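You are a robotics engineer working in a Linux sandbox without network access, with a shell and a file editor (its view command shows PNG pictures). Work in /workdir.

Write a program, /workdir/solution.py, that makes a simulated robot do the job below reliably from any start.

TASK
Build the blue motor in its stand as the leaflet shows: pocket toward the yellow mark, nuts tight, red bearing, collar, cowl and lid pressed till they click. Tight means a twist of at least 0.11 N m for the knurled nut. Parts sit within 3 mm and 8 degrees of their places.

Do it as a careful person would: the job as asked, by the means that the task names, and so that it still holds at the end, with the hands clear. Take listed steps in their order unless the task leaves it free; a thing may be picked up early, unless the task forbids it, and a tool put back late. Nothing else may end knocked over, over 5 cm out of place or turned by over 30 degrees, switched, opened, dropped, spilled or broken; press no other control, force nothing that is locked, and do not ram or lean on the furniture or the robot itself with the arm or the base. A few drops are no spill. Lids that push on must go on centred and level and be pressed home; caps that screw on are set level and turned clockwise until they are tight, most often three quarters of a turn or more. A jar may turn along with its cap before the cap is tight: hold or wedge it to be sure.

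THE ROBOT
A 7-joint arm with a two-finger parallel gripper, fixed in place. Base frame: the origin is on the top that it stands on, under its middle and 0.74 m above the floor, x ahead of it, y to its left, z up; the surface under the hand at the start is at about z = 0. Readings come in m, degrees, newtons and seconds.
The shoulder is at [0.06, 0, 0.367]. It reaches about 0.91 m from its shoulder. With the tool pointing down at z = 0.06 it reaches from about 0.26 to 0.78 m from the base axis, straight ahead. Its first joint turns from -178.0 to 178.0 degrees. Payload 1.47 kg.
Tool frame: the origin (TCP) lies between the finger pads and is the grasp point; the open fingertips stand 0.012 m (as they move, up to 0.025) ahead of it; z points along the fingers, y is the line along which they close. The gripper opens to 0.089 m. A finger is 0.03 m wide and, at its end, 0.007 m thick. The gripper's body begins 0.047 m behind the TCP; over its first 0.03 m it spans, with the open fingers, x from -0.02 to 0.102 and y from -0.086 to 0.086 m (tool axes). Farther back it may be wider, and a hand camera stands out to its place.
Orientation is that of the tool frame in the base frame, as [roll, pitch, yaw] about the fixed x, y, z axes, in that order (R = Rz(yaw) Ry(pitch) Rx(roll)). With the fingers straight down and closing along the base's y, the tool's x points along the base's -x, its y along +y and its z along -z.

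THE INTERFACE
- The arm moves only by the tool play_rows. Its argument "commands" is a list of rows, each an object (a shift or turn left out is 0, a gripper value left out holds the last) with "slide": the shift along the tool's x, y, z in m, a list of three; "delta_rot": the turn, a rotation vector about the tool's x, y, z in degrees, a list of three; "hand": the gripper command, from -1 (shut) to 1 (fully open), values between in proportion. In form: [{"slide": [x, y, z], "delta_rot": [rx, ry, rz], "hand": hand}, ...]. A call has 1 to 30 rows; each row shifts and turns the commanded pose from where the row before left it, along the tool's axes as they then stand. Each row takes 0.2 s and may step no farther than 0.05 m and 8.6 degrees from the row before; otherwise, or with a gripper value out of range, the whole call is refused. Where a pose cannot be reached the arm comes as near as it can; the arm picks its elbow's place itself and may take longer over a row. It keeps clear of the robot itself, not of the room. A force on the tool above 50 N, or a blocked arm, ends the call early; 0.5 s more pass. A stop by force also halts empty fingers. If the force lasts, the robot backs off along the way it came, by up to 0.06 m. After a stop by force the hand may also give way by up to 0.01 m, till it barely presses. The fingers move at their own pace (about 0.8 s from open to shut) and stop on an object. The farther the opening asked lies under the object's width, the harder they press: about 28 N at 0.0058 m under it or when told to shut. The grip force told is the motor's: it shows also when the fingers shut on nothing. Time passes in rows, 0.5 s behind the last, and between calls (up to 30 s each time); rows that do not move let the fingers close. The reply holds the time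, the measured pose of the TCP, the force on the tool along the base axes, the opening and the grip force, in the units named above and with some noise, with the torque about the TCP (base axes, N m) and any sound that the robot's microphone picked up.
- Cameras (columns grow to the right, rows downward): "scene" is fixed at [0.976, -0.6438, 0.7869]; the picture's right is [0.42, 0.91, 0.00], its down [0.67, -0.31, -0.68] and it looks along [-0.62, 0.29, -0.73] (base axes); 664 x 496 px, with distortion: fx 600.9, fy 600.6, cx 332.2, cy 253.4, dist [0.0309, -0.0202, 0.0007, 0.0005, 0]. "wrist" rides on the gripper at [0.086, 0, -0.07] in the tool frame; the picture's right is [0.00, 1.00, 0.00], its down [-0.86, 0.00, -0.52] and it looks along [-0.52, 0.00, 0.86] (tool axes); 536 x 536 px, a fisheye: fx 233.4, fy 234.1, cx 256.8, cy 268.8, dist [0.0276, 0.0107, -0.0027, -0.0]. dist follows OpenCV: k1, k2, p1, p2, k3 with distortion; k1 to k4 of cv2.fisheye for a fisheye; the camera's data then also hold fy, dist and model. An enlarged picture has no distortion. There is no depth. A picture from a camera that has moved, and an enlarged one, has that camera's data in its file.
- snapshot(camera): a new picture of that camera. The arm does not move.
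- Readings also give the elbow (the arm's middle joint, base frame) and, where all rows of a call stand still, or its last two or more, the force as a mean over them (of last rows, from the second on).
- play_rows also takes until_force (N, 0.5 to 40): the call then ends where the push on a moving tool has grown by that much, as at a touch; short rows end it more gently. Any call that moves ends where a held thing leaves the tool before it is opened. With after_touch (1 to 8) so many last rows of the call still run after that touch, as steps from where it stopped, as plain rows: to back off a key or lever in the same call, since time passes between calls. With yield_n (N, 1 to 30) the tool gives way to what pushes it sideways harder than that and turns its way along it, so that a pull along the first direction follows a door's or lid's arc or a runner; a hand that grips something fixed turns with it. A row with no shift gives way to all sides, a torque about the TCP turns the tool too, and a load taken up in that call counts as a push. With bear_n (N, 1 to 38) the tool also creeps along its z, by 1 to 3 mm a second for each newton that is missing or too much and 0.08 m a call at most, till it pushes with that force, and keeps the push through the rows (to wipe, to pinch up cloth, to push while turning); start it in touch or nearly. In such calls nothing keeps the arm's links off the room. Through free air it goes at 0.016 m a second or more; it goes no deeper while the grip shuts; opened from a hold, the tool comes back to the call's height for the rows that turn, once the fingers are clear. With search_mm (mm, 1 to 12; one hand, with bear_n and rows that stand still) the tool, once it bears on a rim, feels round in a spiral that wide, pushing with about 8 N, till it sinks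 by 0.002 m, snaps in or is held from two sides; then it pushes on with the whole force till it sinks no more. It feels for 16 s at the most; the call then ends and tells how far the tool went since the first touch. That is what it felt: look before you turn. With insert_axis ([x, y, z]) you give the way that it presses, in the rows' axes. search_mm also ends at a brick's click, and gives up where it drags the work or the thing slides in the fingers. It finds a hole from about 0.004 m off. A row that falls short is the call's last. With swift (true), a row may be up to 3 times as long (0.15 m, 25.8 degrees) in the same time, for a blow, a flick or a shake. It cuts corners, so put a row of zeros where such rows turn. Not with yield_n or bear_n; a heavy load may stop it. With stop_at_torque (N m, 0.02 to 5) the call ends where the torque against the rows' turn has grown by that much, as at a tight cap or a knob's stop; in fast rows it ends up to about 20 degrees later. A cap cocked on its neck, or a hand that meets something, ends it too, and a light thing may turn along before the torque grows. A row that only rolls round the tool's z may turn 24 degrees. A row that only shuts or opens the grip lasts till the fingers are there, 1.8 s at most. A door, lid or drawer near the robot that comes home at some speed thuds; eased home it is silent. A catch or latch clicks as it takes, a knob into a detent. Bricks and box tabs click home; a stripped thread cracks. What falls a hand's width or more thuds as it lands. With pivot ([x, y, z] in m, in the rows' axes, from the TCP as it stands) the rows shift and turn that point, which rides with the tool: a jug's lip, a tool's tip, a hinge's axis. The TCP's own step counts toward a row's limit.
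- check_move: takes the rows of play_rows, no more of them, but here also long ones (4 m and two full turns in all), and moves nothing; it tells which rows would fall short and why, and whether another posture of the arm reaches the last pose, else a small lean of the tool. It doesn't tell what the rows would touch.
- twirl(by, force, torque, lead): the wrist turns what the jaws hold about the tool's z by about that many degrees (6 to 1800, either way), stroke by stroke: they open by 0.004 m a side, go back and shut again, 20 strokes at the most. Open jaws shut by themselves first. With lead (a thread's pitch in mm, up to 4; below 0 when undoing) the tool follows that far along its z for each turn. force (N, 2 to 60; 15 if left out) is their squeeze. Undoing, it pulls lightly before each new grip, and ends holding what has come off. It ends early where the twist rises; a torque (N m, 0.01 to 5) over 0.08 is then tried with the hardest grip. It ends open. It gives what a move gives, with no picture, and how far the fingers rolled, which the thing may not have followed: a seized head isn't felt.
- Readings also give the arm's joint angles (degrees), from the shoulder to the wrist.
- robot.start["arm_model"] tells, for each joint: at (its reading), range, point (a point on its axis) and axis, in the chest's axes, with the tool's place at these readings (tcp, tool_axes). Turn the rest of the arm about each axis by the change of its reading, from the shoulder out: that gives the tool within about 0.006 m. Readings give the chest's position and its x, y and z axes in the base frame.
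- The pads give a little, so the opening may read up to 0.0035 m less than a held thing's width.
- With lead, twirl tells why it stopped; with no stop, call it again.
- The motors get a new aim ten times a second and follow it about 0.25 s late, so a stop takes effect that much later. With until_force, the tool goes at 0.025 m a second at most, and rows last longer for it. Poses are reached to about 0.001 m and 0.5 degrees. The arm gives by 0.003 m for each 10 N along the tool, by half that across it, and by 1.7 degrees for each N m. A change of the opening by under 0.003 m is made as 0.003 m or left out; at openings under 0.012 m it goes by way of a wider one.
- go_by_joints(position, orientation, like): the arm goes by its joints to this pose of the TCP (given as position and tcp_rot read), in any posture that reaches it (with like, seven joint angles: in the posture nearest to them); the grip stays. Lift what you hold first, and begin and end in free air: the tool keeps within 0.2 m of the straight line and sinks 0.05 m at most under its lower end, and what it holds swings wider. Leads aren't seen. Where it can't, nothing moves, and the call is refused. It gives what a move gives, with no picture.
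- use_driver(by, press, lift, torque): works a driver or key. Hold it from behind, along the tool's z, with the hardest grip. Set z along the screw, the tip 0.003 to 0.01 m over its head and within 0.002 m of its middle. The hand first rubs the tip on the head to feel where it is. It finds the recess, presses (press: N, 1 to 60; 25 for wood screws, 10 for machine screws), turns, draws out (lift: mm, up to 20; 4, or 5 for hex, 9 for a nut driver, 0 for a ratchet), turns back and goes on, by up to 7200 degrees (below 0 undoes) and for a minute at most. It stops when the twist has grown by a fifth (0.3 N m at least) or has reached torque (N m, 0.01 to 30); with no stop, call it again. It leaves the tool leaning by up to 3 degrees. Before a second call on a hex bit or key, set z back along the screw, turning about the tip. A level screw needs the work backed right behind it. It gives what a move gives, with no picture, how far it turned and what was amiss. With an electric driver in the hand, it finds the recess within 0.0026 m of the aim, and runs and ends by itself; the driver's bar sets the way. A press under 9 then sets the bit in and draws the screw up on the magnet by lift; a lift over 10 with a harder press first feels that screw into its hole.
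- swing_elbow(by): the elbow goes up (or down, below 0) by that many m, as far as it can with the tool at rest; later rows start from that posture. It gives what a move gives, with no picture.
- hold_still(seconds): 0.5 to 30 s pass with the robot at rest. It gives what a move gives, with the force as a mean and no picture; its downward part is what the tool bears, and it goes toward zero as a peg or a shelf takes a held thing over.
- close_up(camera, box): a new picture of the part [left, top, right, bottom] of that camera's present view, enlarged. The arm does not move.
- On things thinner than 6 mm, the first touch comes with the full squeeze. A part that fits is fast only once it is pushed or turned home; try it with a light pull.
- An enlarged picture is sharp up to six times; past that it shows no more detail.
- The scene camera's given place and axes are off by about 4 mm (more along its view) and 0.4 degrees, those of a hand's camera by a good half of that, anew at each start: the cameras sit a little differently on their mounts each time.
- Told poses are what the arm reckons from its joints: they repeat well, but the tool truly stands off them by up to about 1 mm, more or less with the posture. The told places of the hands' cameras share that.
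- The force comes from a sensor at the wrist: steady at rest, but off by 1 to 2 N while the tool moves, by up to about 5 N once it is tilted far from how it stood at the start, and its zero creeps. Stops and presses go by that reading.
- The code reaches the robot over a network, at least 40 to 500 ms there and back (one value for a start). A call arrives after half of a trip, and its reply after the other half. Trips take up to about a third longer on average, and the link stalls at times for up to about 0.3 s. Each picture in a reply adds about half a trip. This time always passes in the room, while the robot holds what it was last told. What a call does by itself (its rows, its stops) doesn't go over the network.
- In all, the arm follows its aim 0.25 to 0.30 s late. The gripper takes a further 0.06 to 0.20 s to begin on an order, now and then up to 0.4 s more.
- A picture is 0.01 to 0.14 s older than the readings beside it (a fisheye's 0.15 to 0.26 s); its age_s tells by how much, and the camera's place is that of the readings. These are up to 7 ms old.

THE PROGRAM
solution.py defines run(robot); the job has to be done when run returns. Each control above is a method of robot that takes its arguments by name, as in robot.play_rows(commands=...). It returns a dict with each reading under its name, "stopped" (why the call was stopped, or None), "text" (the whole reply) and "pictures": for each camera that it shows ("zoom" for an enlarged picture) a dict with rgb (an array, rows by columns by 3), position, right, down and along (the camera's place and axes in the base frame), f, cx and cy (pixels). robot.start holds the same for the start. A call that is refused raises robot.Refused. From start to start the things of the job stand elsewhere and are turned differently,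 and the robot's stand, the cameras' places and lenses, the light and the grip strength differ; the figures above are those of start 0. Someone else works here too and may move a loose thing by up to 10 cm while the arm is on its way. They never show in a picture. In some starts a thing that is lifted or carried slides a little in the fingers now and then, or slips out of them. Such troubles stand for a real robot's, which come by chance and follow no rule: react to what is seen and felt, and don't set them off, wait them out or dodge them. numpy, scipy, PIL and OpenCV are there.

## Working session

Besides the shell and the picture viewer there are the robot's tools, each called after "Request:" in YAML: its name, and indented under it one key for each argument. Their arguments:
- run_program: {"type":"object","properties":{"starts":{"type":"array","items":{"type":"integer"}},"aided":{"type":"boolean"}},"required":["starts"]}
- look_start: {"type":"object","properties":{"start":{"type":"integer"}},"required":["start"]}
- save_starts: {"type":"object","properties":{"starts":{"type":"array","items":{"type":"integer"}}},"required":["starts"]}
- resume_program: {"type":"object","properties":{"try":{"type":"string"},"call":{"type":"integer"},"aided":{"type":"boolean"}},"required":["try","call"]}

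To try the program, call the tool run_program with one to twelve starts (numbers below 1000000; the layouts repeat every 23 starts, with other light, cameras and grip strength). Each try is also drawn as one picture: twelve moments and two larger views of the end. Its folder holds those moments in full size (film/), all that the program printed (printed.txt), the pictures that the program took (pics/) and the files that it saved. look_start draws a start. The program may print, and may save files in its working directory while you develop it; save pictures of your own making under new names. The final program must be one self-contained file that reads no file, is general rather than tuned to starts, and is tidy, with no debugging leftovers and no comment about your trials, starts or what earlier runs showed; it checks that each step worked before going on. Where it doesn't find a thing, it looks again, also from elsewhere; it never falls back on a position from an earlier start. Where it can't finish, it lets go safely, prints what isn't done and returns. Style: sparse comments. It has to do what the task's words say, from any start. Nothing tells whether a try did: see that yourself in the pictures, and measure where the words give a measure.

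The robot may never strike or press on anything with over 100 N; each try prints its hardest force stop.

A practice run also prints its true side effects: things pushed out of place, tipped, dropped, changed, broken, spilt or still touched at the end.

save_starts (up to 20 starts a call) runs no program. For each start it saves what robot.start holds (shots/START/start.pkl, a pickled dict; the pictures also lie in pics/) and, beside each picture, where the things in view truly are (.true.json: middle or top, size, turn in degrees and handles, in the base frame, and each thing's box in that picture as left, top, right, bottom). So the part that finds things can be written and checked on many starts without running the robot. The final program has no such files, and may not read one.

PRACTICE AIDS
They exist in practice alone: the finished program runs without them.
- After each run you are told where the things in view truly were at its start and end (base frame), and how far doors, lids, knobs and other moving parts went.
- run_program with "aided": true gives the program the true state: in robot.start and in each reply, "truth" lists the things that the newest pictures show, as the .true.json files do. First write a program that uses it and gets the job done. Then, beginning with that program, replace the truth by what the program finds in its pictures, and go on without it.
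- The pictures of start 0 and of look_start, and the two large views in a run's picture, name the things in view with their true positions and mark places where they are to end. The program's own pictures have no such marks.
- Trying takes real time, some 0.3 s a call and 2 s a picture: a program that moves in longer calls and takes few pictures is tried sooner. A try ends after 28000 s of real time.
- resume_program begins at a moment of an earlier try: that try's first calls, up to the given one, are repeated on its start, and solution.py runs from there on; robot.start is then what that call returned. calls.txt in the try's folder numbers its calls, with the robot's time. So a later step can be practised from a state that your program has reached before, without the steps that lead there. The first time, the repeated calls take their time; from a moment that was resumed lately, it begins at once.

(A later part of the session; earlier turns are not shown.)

```bash
cd /workdir && cat src/j_job.py
```

```text
@dataclass
class Seat:
    """Heights (mm) of a part's foot where it meets its place and where it rests, and the push that gets it there.

    The fingertips can go no lower than floor. A part that clicks is then pressed, with the fingers gap apart,
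    till they stand at the height home.
    """
    entry: float
    rest: float
    push: float = 5
    presses: tuple = ()
    home: float = 0.0
    gap: float = 0.0
    floor: float = 0.0


FIRM = (15, 20, 25, 30, 34, 38)
SEATS = {
    DRIVE: Seat(49, 40, 8),
    RED_BEARING: Seat(52, 44, presses=FIRM, home=52.3, floor=53),
    STATOR: Seat(53, 49, 8),
    ROTOR: Seat(54, 10, 8),
    SPACER: Seat(138, 90, floor=93.6),
    GREEN_BEARING: Seat(138, 97),
    SHIELD: Seat(124, 96, 8),
    NUT: Seat(119, 111.7, 4),
    FAN: Seat(138, 114.7),
    COLLAR: Seat(138, 127, presses=FIRM, home=135.1, gap=0.0085),
    COWL: Seat(130, 107, presses=FIRM, home=142.8),
    CAPACITOR: Seat(80, 53),
    LID: Seat(97, 83, presses=(8, 11, 14, 17, 20), home=101.1),
}
OUTBOARD = (POCKET, CAPACITOR, LID)
NUT_TOP, NUT_PITCH, NUT_TORQUE = 0.1212, 0.8, 0.15


class Job(Bench):
    def __init__(self, robot):
        super().__init__(robot)
        self.done = []

    def build(self):
        self.persist(self.find_stand)
        self.frame = Part(DRIVE, self.stand, self.yaw)
        self.persist(self.survey)
        self.persist(self.clear_stand)
        for kind in KINDS:
            for _ in range(self.wanted(kind) + 2):
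                if self.wanted(kind):
                    self.persist(self.put_in, kind)
                    self.persist(self.finish, self.built[-1])
            if self.wanted(kind):
                raise Trouble(f"the {kind.name} does not stay in its place")
            self.done.append(kind)

    def persist(self, step, *args):
        trouble = None
        for _ in range(7):
            try:
                self.start_over(trouble)
                return step(*args)
            except (Slipped, Blocked) as new:
                trouble = new
        raise trouble

    def place_of(self, kind):
        if kind is NUT:
            x, y = corners(ROD * MM)[(0, 2, 1, 3)[sum(part.kind is NUT for part in self.built)]]
            p = self.frame.p + turn("z", self.frame.yaw) @ [x, y, 0]
        elif kind in OUTBOARD:
            p = self.pocket
        else:
            p = self.shaft if kind in (SPACER, GREEN_BEARING, FAN, COLLAR) else self.frame.p
        return at_height(p, SEATS[kind].rest * MM)

    def square_heading(self, offset=0.0):
        az = azimuth(self.stand)
        return az + wrap(self.frame.yaw - offset - az, 90)

    def heading_for(self, kind):
        if kind in OUTBOARD:
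            outward = wrap(self.yaw - 90 - azimuth(self.stand))
            return azimuth(self.stand) + (outward if abs(outward) < 110 else wrap(outward, 180))
        if kind is STATOR:
            return self.yaw - self.held.yaw
        return self.square_heading(self.held.yaw if kind.period else 0.0)

    def put_in(self, kind):
        """Gets a part into its place, where it may also have dropped from the fingers."""
        if kind is CAPACITOR:
            self.straighten()
        try:
            heading = self.bring(kind)
            self.insert(self.place_of(kind), heading, SEATS[kind])
        except Slipped:
            if self.held.kind is not kind or apart(self.foot, self.place_of(kind)) > 0.006:
                raise
            self.held, self.arm.holding = None, 0.0
        self.built.append(Part(kind, self.place_of(kind), self.frame.yaw))

    def finish(self, part):
        """Lets go of a part in its place, makes it fast and checks it. One that is not there counts as loose again."""
        kind = part.kind
        if kind is NUT:
            self.screw_down(part)
            return
        if self.held:
            self.let_go()
        if SEATS[kind].presses:
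            self.press(part)
        if self.inspect(part) is None:
            self.built.remove(part)
        elif kind in (STATOR, SHIELD):
            self.straighten()

    def bring(self, kind):
        """Holds a part over its place. One that has slid in the fingers is put down and gripped anew."""
        for regrips_left in (2, 1, 0):
            self.take(kind)
            self.arm.clicked, heading = False, self.heading_for(kind)
            first, sure = self.in_hand()
            self.carry(self.holding_at(at_height(self.place_of(kind), self.hover()), heading))
            self.arm.raise_elbow()
            last, still = self.in_hand()
            if np.linalg.norm(last - first) < 2 * MM and still > 0.6 * sure:
                self.held.foot += np.clip(last, -1.5 * MM, 1.5 * MM) * [0.5, 1, 0] * (still > 0.3)
                break
            if regrips_left:
                self.fallen.add(kind)
                self.set_down(slack=0.035)
        return heading

    def hover(self):
        return max([0.05] + [part.p[2] + part.kind.height for part in self.built]) + 0.015

    def in_hand(self):
        """How far off its place in the tool frame the camera sees the held part, and how well."""
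        arm, held = self.arm, self.held
        arm.rest()
        part = Part(held.kind, self.foot, arm.pose.heading + held.yaw)
        view = self.eye.look(part.edges, 0.008)
        seen = fit_place([view], best_place(view, part, 6 * MM, 0.75 * MM))
        return (seen.p - part.p) @ arm.axes, seen.sure

    def insert(self, place, heading, seat):
        """Lowers the held part into its place, feeling for it where it stops short."""
        arm, kind = self.arm, self.held.kind
        lowest = max(seat.rest * MM, seat.floor * MM - kind.tips)
        for _ in range(3):
            self.align(self.holding_at(at_height(place, self.foot[2]), heading))
            over = self.holding_at(at_height(place, (seat.entry + 3) * MM), heading)
            if arm.move(over, step=0.005, until_force=8):
                self.align(over)
            arm.bear(seat.push, 2 + (self.foot[2] - lowest) / 0.014, yield_n=3)
            if self.foot[2] > lowest + 0.003:
                arm.bear(8, 1, search_mm=3)
                arm.bear(seat.push, 1 + max(0.0, self.foot[2] - lowest) / 0.014, yield_n=3)
            if self.foot[2] < lowest + 0.003:
                return
            self.go(arm.pose.at(over.p[2] + 0.005), step=0.005)
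        raise Blocked(f"the {kind.name} does not go into its place")

    def touch(self, place, heading, height, gap=0.0):
        """Sets the fingertips down lightly on what stands at this place."""
        arm = self.arm
        over = Pose(at_height(place, height + 0.007 + tip_reach(gap)), heading)
        self.go(arm.pose.at(max(TRAVEL, arm.p[2])))
        arm.grip(gap)
        self.travel(over.shifted(0.015 * UP))
        self.align(over.shifted(0.015 * UP))
        if arm.move(over, step=0.004, until_force=4):
            self.align(over)
        arm.bear(4, 2.4, yield_n=3)

    def press(self, part):
        arm, seat = self.arm, SEATS[part.kind]
        for attempt in range(4):
            heading = self.heading_for(part.kind)
            if attempt % 2 and part.kind is COLLAR:
                heading -= np.copysign(90, wrap(heading - azimuth(self.stand)))
            self.touch(part.p, heading, seat.home * MM + 0.002, seat.gap)
            for force in seat.presses:
                if not arm.clicked and arm.tips[2] / MM > seat.home - 3:
                    arm.bear(force, 2.4, yield_n=8)
            height = arm.tips[2] / MM - seat.home
            arm.bear(3, 1.6, yield_n=8)
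            self.go(arm.pose.shifted(0.01 * UP), step=0.005)
            if height < (2.5 if arm.clicked else 0.3):
                return
            arm.clicked, part = False, self.inspect(part) or part
        raise Trouble(f"the {part.kind.name} does not click home")

    def straighten(self):
        """Turns the stator in its seat, by shutting the fingers on its pocket, till that faces the mark."""
        outward = -toward(self.yaw + 90)
        place = at_height(self.frame.p + POCKET_OUT * MM * outward, SEATS[STATOR].rest * MM)
        for tries_left in (2, 1, 0):
            seen = self.inspect(Part(POCKET, at_height(self.pocket, place[2])))
            if seen is None:
                raise Trouble("the pocket is not to be seen")
            off = abs((seen.p - place) @ toward(self.yaw))
            if off < (2 if tries_left else 5) * MM:
                return
            pose = grasp_pose(place + 0.005 * outward, POCKET.width, POCKET.tips, self.heading_for(POCKET), 0, 0)
            self.travel(pose.at(TRAVEL))
            self.arm.grip(POCKET.width + 2 * off + 0.008)
            if tries_left and self.arm.move(pose, step=0.005, until_force=8):
                self.arm.grip(0)
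                self.arm.grip(POCKET.width + 0.008)
                self.pocket = place
        raise Trouble("the pocket does not face the mark")

    def screw_down(self, nut):
        """Twirls a nut till it stops twice at the torque, and feels that it has come all the way down."""
        arm = self.arm
        self.held, arm.holding = None, 0.0
        for _ in range(3):
            arm.grip(NUT.width + 0.009)
            if apart(arm.p, nut.p) > 0.005:
                self.travel(Pose(at_height(nut.p, TRAVEL), self.square_heading()))
            stops = 0
            for tips in (118.5, 117.5, *[115.5] * 5):
                if stops < 2:
                    arm.grip(NUT.width + 0.009)
                    pose = Pose(at_height(nut.p, tips * MM + tip_reach(NUT.width)), arm.pose.heading)
                    arm.move(pose, step=0.004, until_force=8)
                    self.align(pose.at(arm.p[2]))
                    rolled = arm.twirl(by=1800, lead=NUT_PITCH, torque=NUT_TORQUE, force=15)["fingers rolled"]
                    twist = re.search(r"([\d.]+) N m", arm.stopped)
                    tight = "rose to the torque" in arm.stopped or twist and float(twist[1]) > 0.125
                    stops = 0 if not tight else stops + 1 if abs(rolled) < 45 else 1
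            arm.grip(NUT.width + 0.009)
            self.go(arm.pose.shifted(0.015 * UP), step=0.005)
            self.go(arm.pose.at(TRAVEL))
            arm.unwind()
            self.touch(nut.p, self.square_heading(), NUT_TOP)
            height = arm.tips[2] - NUT_TOP
            self.go(arm.pose.shifted(0.01 * UP), step=0.005)
            if height < -0.0015:
                self.built.remove(nut)
            if height < -0.0015 or height < 0.0012 and stops == 2:
                return
        raise Trouble("a nut is not tight")

    def locate(self, kind, place, back):
        """Where a part sits near this place, and the view of it from above."""
        part = Part(kind, place, self.yaw if kind is STATOR else self.frame.yaw)
        heading = self.heading_for(kind) if kind in OUTBOARD else self.square_heading()
        self.travel(self.eye.above(place - back * toward(heading), heading, TRAVEL))
        view = self.look_at(part, 0.008)
        return fit_place([view], best_place(view, part, 4 * MM, 0.75 * MM, range(-12, 13, 3))), view

    def inspect(self, fitted):
        """The part as it sits in its place, or None. The next ones' places are taken from it."""
        kind = fitted.kind
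        for back in (0.0, 0.02, -0.015):
            part, view = self.locate(kind, fitted.p, back)
            if part.sure > 0.3:
                break
        else:
            return None
        if kind in (DRIVE, SHIELD):
            self.frame = part
        elif kind is RED_BEARING:
            self.frame.p = part.p
        elif kind is STATOR:
            self.pocket = part.p - POCKET_OUT * MM * toward(part.yaw + 90)
        elif kind in OUTBOARD:
            self.pocket = part.p
        if kind in (ROTOR, SPACER, SHIELD, FAN):
            tip = fit_place([view], best_place(view, Part(SHAFT_TIP, at_height(part.p, 0)), 2 * MM, 0.25 * MM))
            self.shaft = tip.p if tip.sure > 0.6 else part.p
        return part


def run(robot):
    job = Job(robot)
    try:
        job.build()
    except Exception as trouble:
        print(f"Stopped: {trouble}. Not done:", ", ".join(kind.name for kind in KINDS if kind not in job.done))
    with suppress(Trouble, robot.Refused):
        job.withdraw()
```

```bash
cd /workdir && cat src/e_parts.py src/f_eye.py
```

```text
def post(radius, top, x=0.0, y=0.0, half=0.0):
    """Solids are rows of x, y, yaw, half sides, corner radius and top."""
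    return np.array([x * MM, y * MM, 0, half * MM, half * MM, radius * MM, top * MM])


def placed_solids(solids, p, yaw):
    solids = np.array(solids)
    solids[:, :2] = solids[:, :2] @ turn("z", yaw)[:2, :2].T + p[:2]
    return solids + [0, 0, yaw, 0, 0, 0, p[2]]


@dataclass(eq=False)
class Kind:
    """A part's drawing. It is gripped across width, with the fingertips tips above its foot.

    Where it matters, the hand's heading is the part's turn plus across, give or take whole periods.
    The drawing of a part that lies on its side names its upright kind.
    """
    name: str
    radius: float
    height: float
    width: float
    tips: float
    edges: list
    solids: list = None
    period: float = 0.0
    across: float = 0.0
    upright: "Kind" = None

    def __post_init__(self):
        self.solids = self.solids or [post(self.radius, self.height)]
        sizes = np.array([self.radius, self.height, self.width, self.tips])
        self.radius, self.height, self.width, self.tips = sizes * MM
        self.grip = (self.tips + self.height) / 2
        self.edges = np.vstack(self.edges)


def lying(kind, profile, marks=()):
    """A round part on its side, its foot toward its turn. profile gives its radius from one height to another."""
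    half, thick = kind.height / MM / 2, max(r for _, _, r in profile)
    grip = next(r for low, high, r in profile if low < half < high)
    foot, head = profile[0][2], profile[-1][2]
    edges = [side(half, -0.8 * r, 0.8 * r, thick, NOT_GREEN, (a,)) for r, a in ((foot, 0), (head, 180))]
    solids = []
    for low, high, r in profile:
        for s in (-1, 1):
            edges.append(side(r, s * (half - low - 1), s * (half - high + 1), thick, NOT_GREEN, (180 + 90 * s,)))
        solids.append(np.array([half - (low + high) / 2, 0, 0, (high - low) / 2, r, 0, thick + r]) * MM)
    return Kind(kind.name, np.hypot(half, foot), 2 * thick, 2 * grip, 1, [*edges, *marks], solids, 360, upright=kind)


ROD = 26.5
POCKET_OUT = 49.5
DRIVE = Kind("drive end shield", 45, 79, 80, 58,
             [circle(7.6, 4, DARK), circle(14.7, 12.2, ANY), side(31.85, -20, 20, 9, LIGHT)],
             [post(0, 12, half=32), *(post(5, 79, *c) for c in corners(ROD))], period=90, across=45)
RED_BEARING = Kind("red bearing", 13, 8, 26, 2,
                   [circle(10.63, 8, RED), circle(7.14, 8, less(RED)), circle(5.22, 8, DARK)])
STATOR = Kind("stator", 64, 50, 62, 34,
              [circle(31, 50, BLUE), circle(28.6, 50, DARK), circle(17.2, 38.3, DARK),
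               circle(13.1, 31, DARK, y=-POCKET_OUT), circle(15.1, 31, ANY, y=-POCKET_OUT)],
              [post(31.5, 50), post(15, 31, y=-POCKET_OUT)], period=90)
ROTOR = Kind("rotor", 16.5, 128, 8, 88, [circle(15.0, 78.5, LIGHT), circle(1.4, 128, LIGHT, count=24)],
             [post(16.5, 80), post(5, 128)])
SPACER = Kind("spacer", 7.5, 7, 15, 1.5, [circle(7.25, 6.5, ANY), circle(4.5, 6.5, DARK)])
GREEN_BEARING = Kind("green bearing", 11, 7, 22, 1.5,
                     [circle(8.8, 7, GREEN), circle(6.07, 7, less(GREEN)), circle(4.17, 7, DARK)])
SHIELD = Kind("fan end shield", 45, 17, 64, 3.5,
              [circle(5.13, 17, DARK), side(31.85, -28, 28, 10.7, LIGHT),
               *(circle(3.6, 10.7, DARK, *c, 30) for c in corners(ROD))],
              [post(0, 11, half=32), post(26, 14), post(13, 17)], period=90)
NUT = Kind("knurled nut", 8, 14, 15.9, 6, [circle(7.4, 14, BRASS), circle(2.7, 14, DARK)])
FAN = Kind("fan", 22.5, 12.5, 44, 1, [circle(3.2, 12.4, DARK), circle(22.5, 1.7, LIGHT)])
COLLAR = Kind("collar", 7.5, 8, 14.8, 2, [circle(7.5, 7.5, WARM), circle(3.18, 7.5, DARK)])
COWL = Kind("cowl", 28.5, 36, 57, 20, [*(circle(r, 36.3, LIGHT) for r in (11.6, 16.6, 21.5)),
                                        *(circle(r, 36.3, DARK) for r in (14.3, 19.3, 24.3))])
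CAPACITOR = Kind("capacitor", 13, 44, 22, 32, [circle(8, 44.2, LIGHT), circle(11, 41.3, YELLOW)])
LID = Kind("lid", 15, 18, 30, 7, [circle(14, 18, ANY), circle(15, 17, ANY)])
KINDS = (DRIVE, RED_BEARING, STATOR, ROTOR, SPACER, GREEN_BEARING, SHIELD, NUT, FAN, COLLAR, COWL, CAPACITOR, LID)
LYING_ROTOR = lying(ROTOR, [(0, 42, 4.3), (42, 48, 5.7), (48, 80, 16.5), (80, 106, 3.4), (106, 128, 2.6)])
LYING_NUT = lying(NUT, [(0, 3.3, 5.9), (3.3, 14, 7.95)],
                  [side(3.7, s * 6.5, s * 7.5, 8, NOT_GREEN, (0, 0)) for s in (-1, 1)])
LYING_CAPACITOR = lying(CAPACITOR, [(0, 41, 11), (42, 44, 8.5)], [side(15.5, -7, 7, 21, YELLOW, (0, 0, 0))])
TWINS = {NUT: COLLAR, COLLAR: NUT}  # alike in glare; the fingers tell them apart
MOTOR = Kind("motor", 64, 145, 0, 0, [circle(1, 0, ANY)],
             [post(3, 120, half=32), post(29, 146), post(15, 100, y=-POCKET_OUT)])
REST = Kind("rotor rest", 56, 48, 80, 0, [side(29.8, -25, 25, 48, WARM), circle(7.4, 48, DARK)],
            [post(0, 8, half=40), post(0, 49, half=30)], period=90)
STAND = Kind("stand", 93, 49, 0, 0,
             [circle(12, 40, DARK), side(39.85, -14, 14, 40, WARM), side(65.7, -45, 45, 5.2, BLUE),
              *(circle(5, 10, LIGHT, *c, 24) for c in corners(56))],
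             [post(0, 6, half=66), post(0, 49, half=40), *(post(6, 11, *c) for c in corners(56))], period=360)
SHAFT_TIP = Kind("shaft", 4, 138, 0, 0, [circle(1.4, 138, LIGHT, count=24)])
POCKET = Kind("pocket", 15, 31, 30, 25, [circle(13.1, 31, DARK), circle(15.1, 31, ANY)])
PLATE = 0.006
ROBOT_SOLIDS = np.array([[0, 0.047, 0, 0.137, 0.173, 0, 0.1], [*SHOULDER[:2], 0, 0, 0, 0.065, 0.42]])


@dataclass(eq=False)
class Part:
    """A part with the middle of its foot at p.

    One that was dropped may rest on another thing. Then lean is its rotation vector, and p lies under its grip.
    """
    kind: Kind
    p: np.ndarray
    yaw: float = 0.0
    sure: float = 1.0
    lean: tuple = ()
    dropped: bool = False
    doubts: int = 0
    misses: list = field(default_factory=list)

    @property
    def trust(self):
        return self.sure - 0.2 * self.doubts

    @property
    def axes(self):
        tipped = Rotation.from_rotvec([*self.lean, 0], degrees=True).as_matrix() if self.lean else np.eye(3)
        return tipped @ turn("z", self.yaw)

    @property
    def under_foot(self):
        return at_height(self.p - self.kind.grip * self.axes[:, 2], self.p[2])

    def lay(self, edges):
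        axes = self.axes
        return placed(edges, self.under_foot + min(self.kind.radius, 0.036) * np.hypot(*axes[:2, 2]) * UP, axes)

    @property
    def edges(self):
        return self.lay(self.kind.edges)

    @property
    def solids(self):
        return placed_solids(self.kind.solids, self.p, self.yaw)

    @property
    def footprint(self):
        cells = Grid(self.p, 0.07, 0.07, 0.004, self.yaw).points(self.p[2] + MM).reshape(-1, 3)
        return cells[solid_distance(self.solids, cells) < 0.002]


def best_place(view, part, span, cell, turns=(0,)):
    """The part, shifted and turned to where its edges stand out most."""
    shifts = Grid(part.p, span, span, cell).points(part.p[2]).reshape(-1, 1, 3)
    best = (-np.inf, part)
    for yaw in part.yaw + np.array(turns if part.kind.period else (0,)):
        trial = np.repeat(placed(part.kind.edges[::2], 0, turn("z", yaw))[None], len(shifts), 0)
        trial[..., :3] += shifts
        strength = edge_strength(view, trial, 0.7 * cell)
        if strength.max() > best[0]:
            best = (strength.max(), Part(part.kind, shifts[strength.argmax(), 0], yaw))
    return best[1]


def fit_place(views, part):
    """The part where its drawing lies on the pictures' edges; sure is the share that does."""
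    def scene(x):
        grown = np.hstack([edges[:, :3] + 0.5 * MM * np.tanh(2 * x[4]) * edges[:, 3:6], edges[:, 3:]])
        return [(view, Part(part.kind, x[:3] * MM, x[3], lean=tuple(x[5:])).lay(grown)) for view in views]

    edges = part.kind.edges
    prior = np.r_[0, 0, 0.3 if len(views) > 1 else 100, 0.05 if part.kind.period else 100, 1, [0.02] * len(part.lean)]
    x, quality = fit_edges(scene, np.r_[part.p / MM, part.yaw, 0, part.lean], prior=prior)
    return Part(part.kind, at_height(x * MM, part.p[2]), x[3], quality, tuple(x[5:]))


def fit_leaning(view, flat):
    """The part as it rests on some other thing, where that fits the picture clearly better than flat."""
    tipped = [replace(flat, lean=tuple(angle * toward(a)[:2])) for angle in (8, 18) for a in range(0, 360, 45)]
    fits = (fit_place([view], replace(part, p=2 * part.p - part.under_foot)) for part in tipped)
    best = max(fits, key=lambda part: part.sure)
    return best if 4 < np.hypot(*best.lean) < 40 and best.sure > flat.sure + 0.15 else flat
class Eye:
    """The wrist camera. Its told pose is off by mount, which rides with the hand, and by bias, which does not."""

    def __init__(self, arm):
        self.arm = arm
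        self.lens = arm.robot.start["pictures"]["wrist"]
        self.place = arm.axes.T @ (self.lens["position"] - arm.p)
        self.axes = arm.axes.T @ camera_axes(self.lens)
        self.gain = colour_gain(self.lens["rgb"])
        self.mount, self.bias = np.zeros((2, 2, 3))

    def view(self, picture):
        return View(picture, self.gain, self.mount @ self.arm.axes.T - self.bias)

    def wide(self):
        return self.view(self.arm.robot.snapshot(camera="wrist")["pictures"]["wrist"])

    def off_hand(self):
        """The shift and the turn from where the hand carries the camera to its told pose."""
        arm, picture = self.arm, self.wide().picture
        twist = Rotation.from_matrix(camera_axes(picture) @ (arm.axes @ self.axes).T)
        return np.array([picture["position"] - arm.p - arm.axes @ self.place, twist.as_rotvec()])

    def local(self, points):
        return ((points - self.arm.p) @ self.arm.axes - self.place) @ self.axes

    def enlarged(self, middle, half):
        u, v = np.clip(middle, half, self.lens["rgb"].shape[0] - 1 - half)
        reply = self.arm.robot.close_up(camera="wrist", box=[u - half, v - half, u + half, v + half])
        return self.view(reply["pictures"]["zoom"])

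    def look(self, edges, spare):
        """An enlarged picture of these edges and what lies within spare of them."""
        q = self.local(edges[:, :3])
        uv = project(self.lens, q)
        half = np.ptp(uv, axis=0).max() / 2 + self.lens["f"] * spare / np.linalg.norm(q, axis=1).mean()
        return self.enlarged((uv.min(0) + uv.max(0)) / 2, np.clip(half, 45, 130))

    def sweep(self, middle, half_x, half_y, yaw):
        """A sharp picture of this part of the bench, put together from enlargements."""
        uv = project(self.lens, self.local(Grid(middle, half_x, half_y, 0.01, yaw).points(0.01))).reshape(-1, 2)
        low, high = uv.min(0), uv.max(0)
        counts = np.ceil((high - low) / 125).astype(int)
        half = max(45, ((high - low) / counts).max() / 2 + 3)
        tiles = [low + (np.array(k) + 0.5) * (high - low) / counts for k in np.ndindex(*counts)]
        tiles = [tile for tile in tiles if (np.abs(uv - tile) < half).all(1).sum() > 12]
        views = sorted((self.enlarged(tile, half) for tile in tiles), key=lambda view: view.picture["f"])
        return stitched([self.wide(), *views], Grid(middle, half_x + 0.06, half_y + 0.06, 0.5 * MM, yaw))

    def above(self, point, heading, z):
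        """The pose that has the camera straight over point."""
        return Pose(at_height(point - self.place[0] * toward(heading), z), heading)


def stand_candidates(view, grid):
    r, g, b = np.moveaxis(view.plan(grid, 0.04) + 1, -1, 0)
    wood = (r > 1.13 * g) & (r < 1.7 * g) & (g > 1.2 * b) & (g < 2.1 * b) & (r > 90)
    hole, block, beyond = (grid.ring_mean(wood, *radii) for radii in ((0, 0.008), (0.015, 0.038), (0.062, 0.075)))
    return grid.peaks(block - beyond - 0.5 * hole, 0.2, 0.07, 3)


def mark_yaw(view, middle):
    """The turn of the stand, whose -y side bears the yellow mark, and how much of the mark shows."""
    def yellow(yaw):
        r, g, b = np.moveaxis(view.plan(Grid(middle - 0.055 * toward(yaw + 90), 0.025, 0.008, MM, yaw), 0.004), -1, 0)
        return ((g > 0.8 * r) & (g > 1.7 * b) & (r > 130)).mean()

    share, yaw = max((yellow(yaw), yaw) for yaw in range(-180, 180, 2))
    return yaw, share


def calibrate(shots, stand):
    """The stand's place and the camera's mount and bias, from views of it with the hand's axes and Eye.off_hand."""
    views, hands, offs = zip(*shots)
    terms = np.vstack([np.hstack([hand, np.eye(3)[:, :2]]) for hand in hands])
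    bias = np.linalg.lstsq(terms, np.hstack(offs).T, rcond=None)[0][3:].T @ np.eye(2, 3)
    seen = [fit_place([view], best_place(view, stand, 12 * MM, MM, (-3, 0, 3))) for view in views]
    spots = [view.project(part.edges[::5, :3]) for view, part in zip(views, seen)]

    def scene(x):
        for view, hand in zip(views, hands):
            view.correct(x[3:].reshape(2, 3) * MM @ hand.T - bias)
        edges = Part(STAND, at_height(x * MM, 0), x[2]).edges
        return [(view, edges) for view in views]

    def misses(x):
        return np.ravel([view.project(edges[::5, :3]) - uv for (view, edges), uv in zip(scene(x), spots)])

    start = np.r_[stand.p[:2] / MM, stand.yaw, np.zeros(6)]
    rough = least_squares(lambda x: np.r_[misses(x), 6 * x[3:]], start, loss="soft_l1", f_scale=3).x
    x, quality = fit_edges(scene, rough, (2.5, 1.5, 0.8, 0.5))
    return Part(STAND, at_height(x * MM, 0), x[2], quality), x[3:].reshape(2, 3) * MM, bias
```

```bash
cd /workdir && cat src/g_grasp.py src/h_find.py
```

```text
TRAVEL = 0.19
MAX_ROLL = 125
LEAFLET_SLOPE, LEAFLET_HALF = 1.54, 0.212


@cache
def hand_points(width, opening):
    """Points of the hand in the tool frame, with the room that the fingers sweep as they shut."""
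    tip, inner, outer = tip_reach(width) / MM, width / 2 / MM, opening / 2 / MM
    boxes = [(-15.5, 15.5, inner, outer + 7, tip - 12, tip, 3.5),
             (-15.5, 15.5, inner, outer + 7, tip - 42, tip - 12, 7),
             (-8, 8, outer, outer + 13, tip - 40, tip - 9, 6), (-15, 15, outer, outer + 19, tip - 55, tip - 38, 8),
             (-10, 10, outer, outer + 33, -45, -30, 8), (-10, 10, 0, min(outer + 54, 89), -85, -42, 10),
             (-24, 34, 0, 54, -70, -45, 8), (-39, 39, 0, 54, -140, -70, 18), (-60, -33, 0, 19, -122, -83, 10),
             (34, 76, 0, 25, -80, -57, 12), (74, 114, 0, 18, -104, -66, 10)]
    half = np.array([point for *box, step in boxes for point in product(
        *(np.linspace(a, b, int((b - a) / step) + 2) for a, b in zip(box[::2], box[1::2])))])
    return np.vstack([half, half * [1, -1, 1]]) * MM


def wrist(pose):
    """The end of the tool's axis and the sixth joint, which sits beside it on the shoulder's side."""
    z = pose.axes[:, 2]
    end = pose.p - 0.247 * z
    out = toward(azimuth(pose.p)) if apart(end, SHOULDER) < 0.4 else end - SHOULDER
    out = out - (out @ z) * z
    return end, end - 0.076 * out / np.linalg.norm(out)


def reachable(pose):
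    joint = wrist(pose)[1]
    return abs(pose.roll) <= MAX_ROLL and np.linalg.norm(joint - SHOULDER) < 0.637 and apart(joint, SHOULDER) > 0.14 \
        and (joint - SHOULDER) @ toward(azimuth(pose.p)) > 0.1


def solid_distance(solids, points):
    reach = np.hypot(solids[:, 3], solids[:, 4]) + solids[:, 5] + 0.08
    low, high = solids[:, :2] - reach[:, None], solids[:, :2] + reach[:, None]
    s = solids[((high > points[:, :2].min(0)) & (low < points[:, :2].max(0))).all(1)]
    dx, dy = points[:, None, 0] - s[:, 0], points[:, None, 1] - s[:, 1]
    cos, sin = np.cos(np.radians(s[:, 2])), np.sin(np.radians(s[:, 2]))
    x, y = np.abs(dx * cos + dy * sin) - s[:, 3], np.abs(dy * cos - dx * sin) - s[:, 4]
    aside = np.hypot(np.maximum(x, 0), np.maximum(y, 0)) - s[:, 5]
    return np.hypot(np.maximum(aside, 0), np.maximum(points[:, None, 2] - s[:, 6], 0)).min(1, initial=0.08)


@dataclass
class Room:
    """What stands on the bench: upright solids, and the leaflet, which rises behind its foot."""
    solids: np.ndarray
    leaflet: np.ndarray
    leaflet_yaw: float

    def plus(self, parts):
        return Room(np.vstack([self.solids, *(part.solids for part in parts)]), self.leaflet, self.leaflet_yaw)

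    def distance(self, points):
        x, y, z = ((points - self.leaflet) @ turn("z", self.leaflet_yaw)).T
        leaflet = np.maximum((z - LEAFLET_SLOPE * y) / np.hypot(1, LEAFLET_SLOPE), np.abs(x) - LEAFLET_HALF - 0.005)
        return np.minimum(solid_distance(self.solids, points), leaflet)

    def ground(self, p):
        """The place under p on the bench top or the stand's plate."""
        return at_height(p, PLATE if self.distance(at_height(p, MM)[None])[0] <= 0 else 0.0)

    def clearance(self, pose, width, opening, load=np.zeros((0, 3))):
        hand = np.vstack([hand_points(width, opening), load]) @ pose.axes.T + pose.p
        if hand[:, 2].min() < 0:
            return 0.0
        end, joint = wrist(pose)
        links = np.vstack([np.linspace(pose.p - 0.16 * pose.axes[:, 2], end, 5),
                           np.linspace(joint, 0.6 * joint + 0.4 * SHOULDER, 8)])
        links = links[links[:, 2] < 0.22]
        return min(self.distance(hand).min(), self.distance(links).min() - 0.055 if len(links) else 1.0)


@dataclass
class Grasp:
    pose: Pose
    width: float
    opening: float
    cost: float

    def following(self, part, moved):
        """The pose of this grasp on a part once that has moved."""
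        spin = moved.yaw - part.yaw
        return Pose(moved.p + turn("z", spin) @ (self.pose.p - part.p), self.pose.heading + spin, self.pose.tilt)


def grasp_pose(p, width, tips, heading, tilt, offset):
    """The pose that has the axis at p cross the pads offset from their middle, 4 mm behind their ends."""
    axes = Pose(p, heading, tilt).axes
    tip = tip_reach(width)
    crossing = axes @ [offset, 0, tip - 4 * MM]
    lowest = min((axes @ [x, 0, tip])[2] for x in (-15.5 * MM, 15.5 * MM))
    return Pose(at_height(p - crossing, p[2] + tips - lowest), heading, tilt)


def lying_choices(part, plain):
    """The fingers shut across a lying part. Plain is a slant from which a quarter turn of the hand stands it up."""
    kind, az = part.kind, azimuth(part.p)
    slants = [(0, 0, 60), (1.5, 0, 52), (3, 0, 45), (3, 180, -30)] if plain else \
        [(abs(tilt) / 10, spin, tilt) for spin in (0, 180) for tilt in (-30, -15, 0, 15, 30, 45, 60)]
    choices = []
    for (cost, spin, tilt), gap in product(slants, (0.013, 0.007)):
        heading, slant = part.yaw + spin, np.radians(tilt)
        room = max(MM, kind.height / 2 - kind.tips - 4 * MM * np.cos(slant))
        offset = -np.sign(tilt) * np.clip(15.5 * MM - room / max(abs(np.sin(slant)), 0.1), 0, 11 * MM)
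        cost += abs(wrap(heading - az)) / 60 + (gap < 0.01)
        choices.append((cost, kind.tips, heading, tilt, offset, kind.width + gap))
    return sorted(choices)


def grasp_choices(part, plain):
    """Costs and figures of the ways to grip a part. A plain grasp is upright and centred, fit for assembly."""
    kind, az = part.kind, azimuth(part.p)
    if kind.upright:
        return lying_choices(part, plain)
    if kind.period and (plain or kind is not STATOR):
        headings = [part.yaw + kind.across + k * kind.period for k in range(int(360 / kind.period))]
    else:
        headings = [az + k for k in range(-120, 121, 10)]
    holds = [(0, kind.tips, heading, kind.width) for heading in headings]
    leans = [(0, 0.0)]
    if not plain:
        low = kind.height < 0.02
        if kind is SHIELD:
            holds += [(abs(skew) / 4, kind.tips, heading + skew, kind.width + abs(skew) * 0.75 * MM)
                      for heading in headings for skew in (-20, -10, 10, 20)]
        elif low:
            holds = [(cost, tips, heading, kind.width)
                     for cost, tips in ((0, MM), (2, kind.height - 5 * MM)) for heading in headings]
        if low and kind.width < 0.035:
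            leans += [(0, offset * MM) for offset in (-12, -9, -5, 5, 9, 12)]
        leans += [(tilt, -np.sign(tilt) * min(abs(tilt) / 2, 11 if low else 5) * MM)
                  for tilt in (-30, -22, -15, -8, 10, 20, 30, 38, 45, 52, 60)]
    return sorted((cost + abs(wrap(heading - az)) / 60 + abs(tilt) / 10 + abs(offset) / 0.004 + (gap < 0.01),
                   tips, heading, tilt, offset, min(span + gap, JAW_SPAN))
                  for cost, tips, heading, span in holds for tilt, offset in leans for gap in (0.013, 0.007)
                  if not (tilt and cost == 2))


def plan_grasp(part, room, plain, suits=lambda heading: True, margin=1.5 * MM):
    """The cheapest grasp, or None. Tight room costs more, and so does a grasp like one that has missed."""
    best, width = Grasp(None, 0, 0, np.inf), part.kind.width
    for cost, tips, heading, tilt, offset, opening in grasp_choices(part, plain):
        if cost > best.cost:
            break
        pose = grasp_pose(part.p, width, tips, heading, tilt, offset)
        if suits(heading) and reachable(pose) and reachable(pose.shifted(0.16 * UP)):
            clearance = room.clearance(pose, width, opening)
            cost += max(0.0, 8 * MM - clearance) / MM
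            cost += sum(price for miss, price in part.misses
                        if abs(wrap(miss.heading - heading)) < 15 and abs(miss.tilt - tilt) < 5)
            if clearance >= margin and cost < min(best.cost, 50):
                best = Grasp(pose, width, opening, cost)
    return best if best.pose else None
# What each part looks like from above: colour, height, inner and outer radius (mm), and whether the colour is there.
LOOKS = {
    DRIVE: [("white", 12, 16, 25, 1), ("white", 9, 28, 31, 1), ("white", 4, 0, 6, 0), ("white", 9, 48, 54, 0)],
    RED_BEARING: [("red", 8, 7.8, 10, 1), ("red", 8, 0, 5, 0), ("red", 8, 12.5, 16, 0)],
    STATOR: [("orange", 44, 20, 24, 1), ("blue", 50, 28.5, 31, 1), ("orange", 44, 0, 12, 0)],
    ROTOR: [("white", 78, 5, 14, 1), ("white", 78, 17, 21, 0), ("bench", 50, 0, 15, 0)],
    SPACER: [("brass", 7, 5, 6.8, 1), ("brass", 7, 0, 2.5, 0), ("brass", 7, 3, 3.8, 0), ("brass", 7, 9, 12, 0)],
    GREEN_BEARING: [("green", 7, 6.8, 8.1, 1), ("green", 7, 0, 4, 0), ("green", 7, 10, 14, 0),
                    ("white", 7, 9.4, 10.4, 1)],
    SHIELD: [("white", 13, 7, 31, 1), ("white", 17, 0, 4, 0), ("white", 17, 5.5, 7, 1), ("white", 11, 48, 54, 0)],
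    NUT: [("brass", 14, 4.5, 6.8, 1), ("brass", 14, 3.3, 4.2, 1), ("brass", 14, 0, 2, 0), ("brass", 14, 9, 12, 0)],
    FAN: [("white", 8, 5, 15, 1), ("white", 2, 17, 21, 1), ("white", 12, 0, 2.5, 0), ("white", 2, 26, 30, 0)],
    COLLAR: [("amber", 8, 4.2, 6.8, 1), ("brass", 8, 0, 2, 0), ("orange", 8, 10, 13, 0)],
    COWL: [("blue", 36, 0, 6, 1), ("blue", 36, 24.5, 27, 1), ("blue", 4, 25, 28, 1), ("blue", 20, 42, 48, 0)],
    CAPACITOR: [("brass", 44, 0, 2.5, 1), ("brass", 44, 3, 9.5, 1), ("yellow", 41, 9, 10.5, 1), ("bench", 4, 8, 12, 0),
                ("yellow", 24, 30, 36, 0)],
    LID: [("grey", 18, 0, 12.5, 1), ("grey", 18, 18, 22, 0)],
    LYING_ROTOR: [("bench", 16, 0, 15, 0), ("bench", 16, 25, 32, 1), ("blue", 16, 0, 15, 0), ("wood", 16, 0, 15, 0)],
    LYING_NUT: [("golden", 8, 0, 2.5, 1), ("golden", 8, 2.5, 6, 1), ("golden", 8, 13, 16, 0)],
    LYING_CAPACITOR: [("golden", 12, 0, 9, 1), ("bench", 12, 0, 9, 0), ("golden", 12, 27, 32, 0)],
    REST: [("wood", 48, 10, 28, 1), ("bench", 8, 0, 38, 0), ("wood", 8, 60, 68, 0)],
}


def colours(rgb):
    """How much each pixel is of each colour. Glare bleaches brass and shifts orange toward yellow."""
    hue, saturation, value = np.moveaxis(cv2.cvtColor(rgb, cv2.COLOR_RGB2HSV), -1, 0)

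    def tint(middle, spread):
        return ramp(np.abs(wrap(hue - middle)), spread + 5, spread)

    reddish = ramp(hue + 20 * np.minimum(saturation, 0.65), 53, 50) * tint(30, 16)
    bench = tint(144, 35) * ramp(saturation, 0.06, 0.11) * ramp(saturation, 0.42, 0.34)
    yellow = tint(52, 18) * ramp(value, 130, 160) * (1 - 0.55 * reddish)
    orange = reddish * ramp(saturation, 0.2, 0.3) * ramp(value, 70, 110)
    white = ramp(saturation, 0.22, 0.14) * ramp(value, 135, 160) * (1 - bench)
    return {"red": tint(0, 12) * ramp(saturation, 0.15, 0.3),
            "orange": orange,
            "amber": np.maximum(orange, 0.35 * yellow * ramp(saturation, 0.2, 0.3)),
            "golden": np.maximum(tint(48, 16) * ramp(saturation, 0.2, 0.3), 0.7 * white),
            "brass": np.maximum(yellow, white),
            "yellow": yellow * ramp(saturation, 0.1, 0.2),
            "wood": tint(33, 10) * ramp(saturation, 0.2, 0.3) * ramp(value, 70, 100),
            "green": tint(142, 14) * ramp(saturation, 0.2, 0.3) * ramp(value, 125, 150),
            "blue": tint(214, 12) * ramp(saturation, 0.22, 0.34),
            "grey": ramp(saturation, 0.12, 0.07) * ramp(value, 175, 155) * ramp(value, 45, 60),
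            "white": white, "bench": bench}


def likeness(view, grid, kinds):
    """For each kind, how well its look fits at each cell of the grid."""
    shares = colours(view.rgb)
    pixels = cache(lambda z: np.clip(view.project(grid.points(z * MM)), -9, 1e4).astype(np.float32))
    plan = cache(lambda colour, z: cv2.remap(shares[colour].astype(np.float32), pixels(z), None, cv2.INTER_LINEAR))
    scores = {}
    for kind in kinds:
        scores[kind] = view.holds(pixels(LOOKS[kind][0][1]), 8).astype(np.float32)
        for colour, z, inner, outer, there in LOOKS[kind]:
            share = grid.ring_mean(plan(colour, z), inner * MM, outer * MM)
            scores[kind] *= share if there else 1 - share
    return scores


def sight(view, kind, p, dropped):
    """The part of this kind that fits best near p; sure is the quality of the fit."""
    if kind.upright:
        rough = best_place(view, Part(kind, p), 0.006, 1.5 * MM, np.arange(0, 360, 5))
        turned = (best_place(view, replace(rough, yaw=rough.yaw + a), 3 * MM, 0.75 * MM, range(-4, 5))
                  for a in range(0, 360, 90))
        return max((fit_place([view], part) for part in turned), key=lambda part: part.sure)
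    turns = np.arange(0, 360 if kind is STATOR else 90, 3)
    rough = best_place(view, Part(kind, p), 0.003 + 0.1 * (kind.radius + kind.height), 1.5 * MM, turns[::3])
    flat = fit_place([view], best_place(view, rough, 1.5 * MM, 0.75 * MM, turns - turns[-1] / 2))
    return fit_leaning(view, flat) if dropped and flat.sure < 0.7 and kind is not ROTOR else flat


def in_line(view, part, room):
    """Whether the line of sight to a part meets something in the room, before or behind it."""
    ray = part.p + LOOKS[part.kind][0][1] * MM * UP - view.origin
    line = view.origin + ray * (part.p[2] + np.arange(1, 150, 2)[:, None] * MM - view.origin[2]) / ray[2]
    return room.distance(line).min() <= 0


def spot_parts(view, grid, kinds, fixed, built, fallen):
    """The parts that stand in this view. A weak match in line with a better one, or with the motor, doesn't count."""
    found = []
    for kind, score in likeness(view, grid, kinds).items():
        count = 10 if kind is NUT or kind.upright else 4
        for like, xy in grid.peaks(score, 0.12, max(0.012, 0.7 * kind.radius), count):
            if fixed.distance(fixed.ground(xy)[None] + MM * UP)[0] > 0:
                part = sight(view, kind, fixed.ground(xy), kind in fallen and like > 0.25)
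                sure = part.sure * np.sqrt(like) * (0.8 if part.lean else 1)
                found.append(replace(part, sure=sure, dropped=(kind.upright or kind) in fallen))
    kept = []
    for part in sorted(found, key=lambda part: -part.sure):
        room = fixed.plus(built + kept)
        foot = part.p + MM * UP + circle(0.0 if part.dropped else 0.3 * part.kind.width / MM, 0, ANY, count=8)[:, :3]
        if part.sure > 0.3 and room.distance(foot).min() > 0 and (part.sure > 0.5 or not in_line(view, part, room)):
            kept.append(part)
    return kept


def find_leaflet(view, stand, yaw):
    """The middle of the leaflet's foot, its turn, and how much of the foot shows."""
    def foot(yaw):
        grid = Grid(middle, 0.32, 0.07, 2 * MM, yaw)
        shares = colours(view.plan(grid, 0.0))
        step = np.roll(shares["white"], -1, 0) * np.roll(shares["bench"], 2, 0) * np.roll(shares["bench"], 5, 0)
        score = cv2.blur(np.float32(step), (round(2 * LEAFLET_HALF / grid.cell), 1), borderType=cv2.BORDER_CONSTANT)
        return *grid.peaks(score, -1, 0.1, 1)[0], yaw

    middle = stand + 0.23 * toward(yaw + 90)
    share, xy, yaw = max((foot(a) for a in yaw + np.arange(-14, 14.1, 0.5)), key=lambda fit: fit[0])
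    return at_height(xy, 0), yaw, share
```

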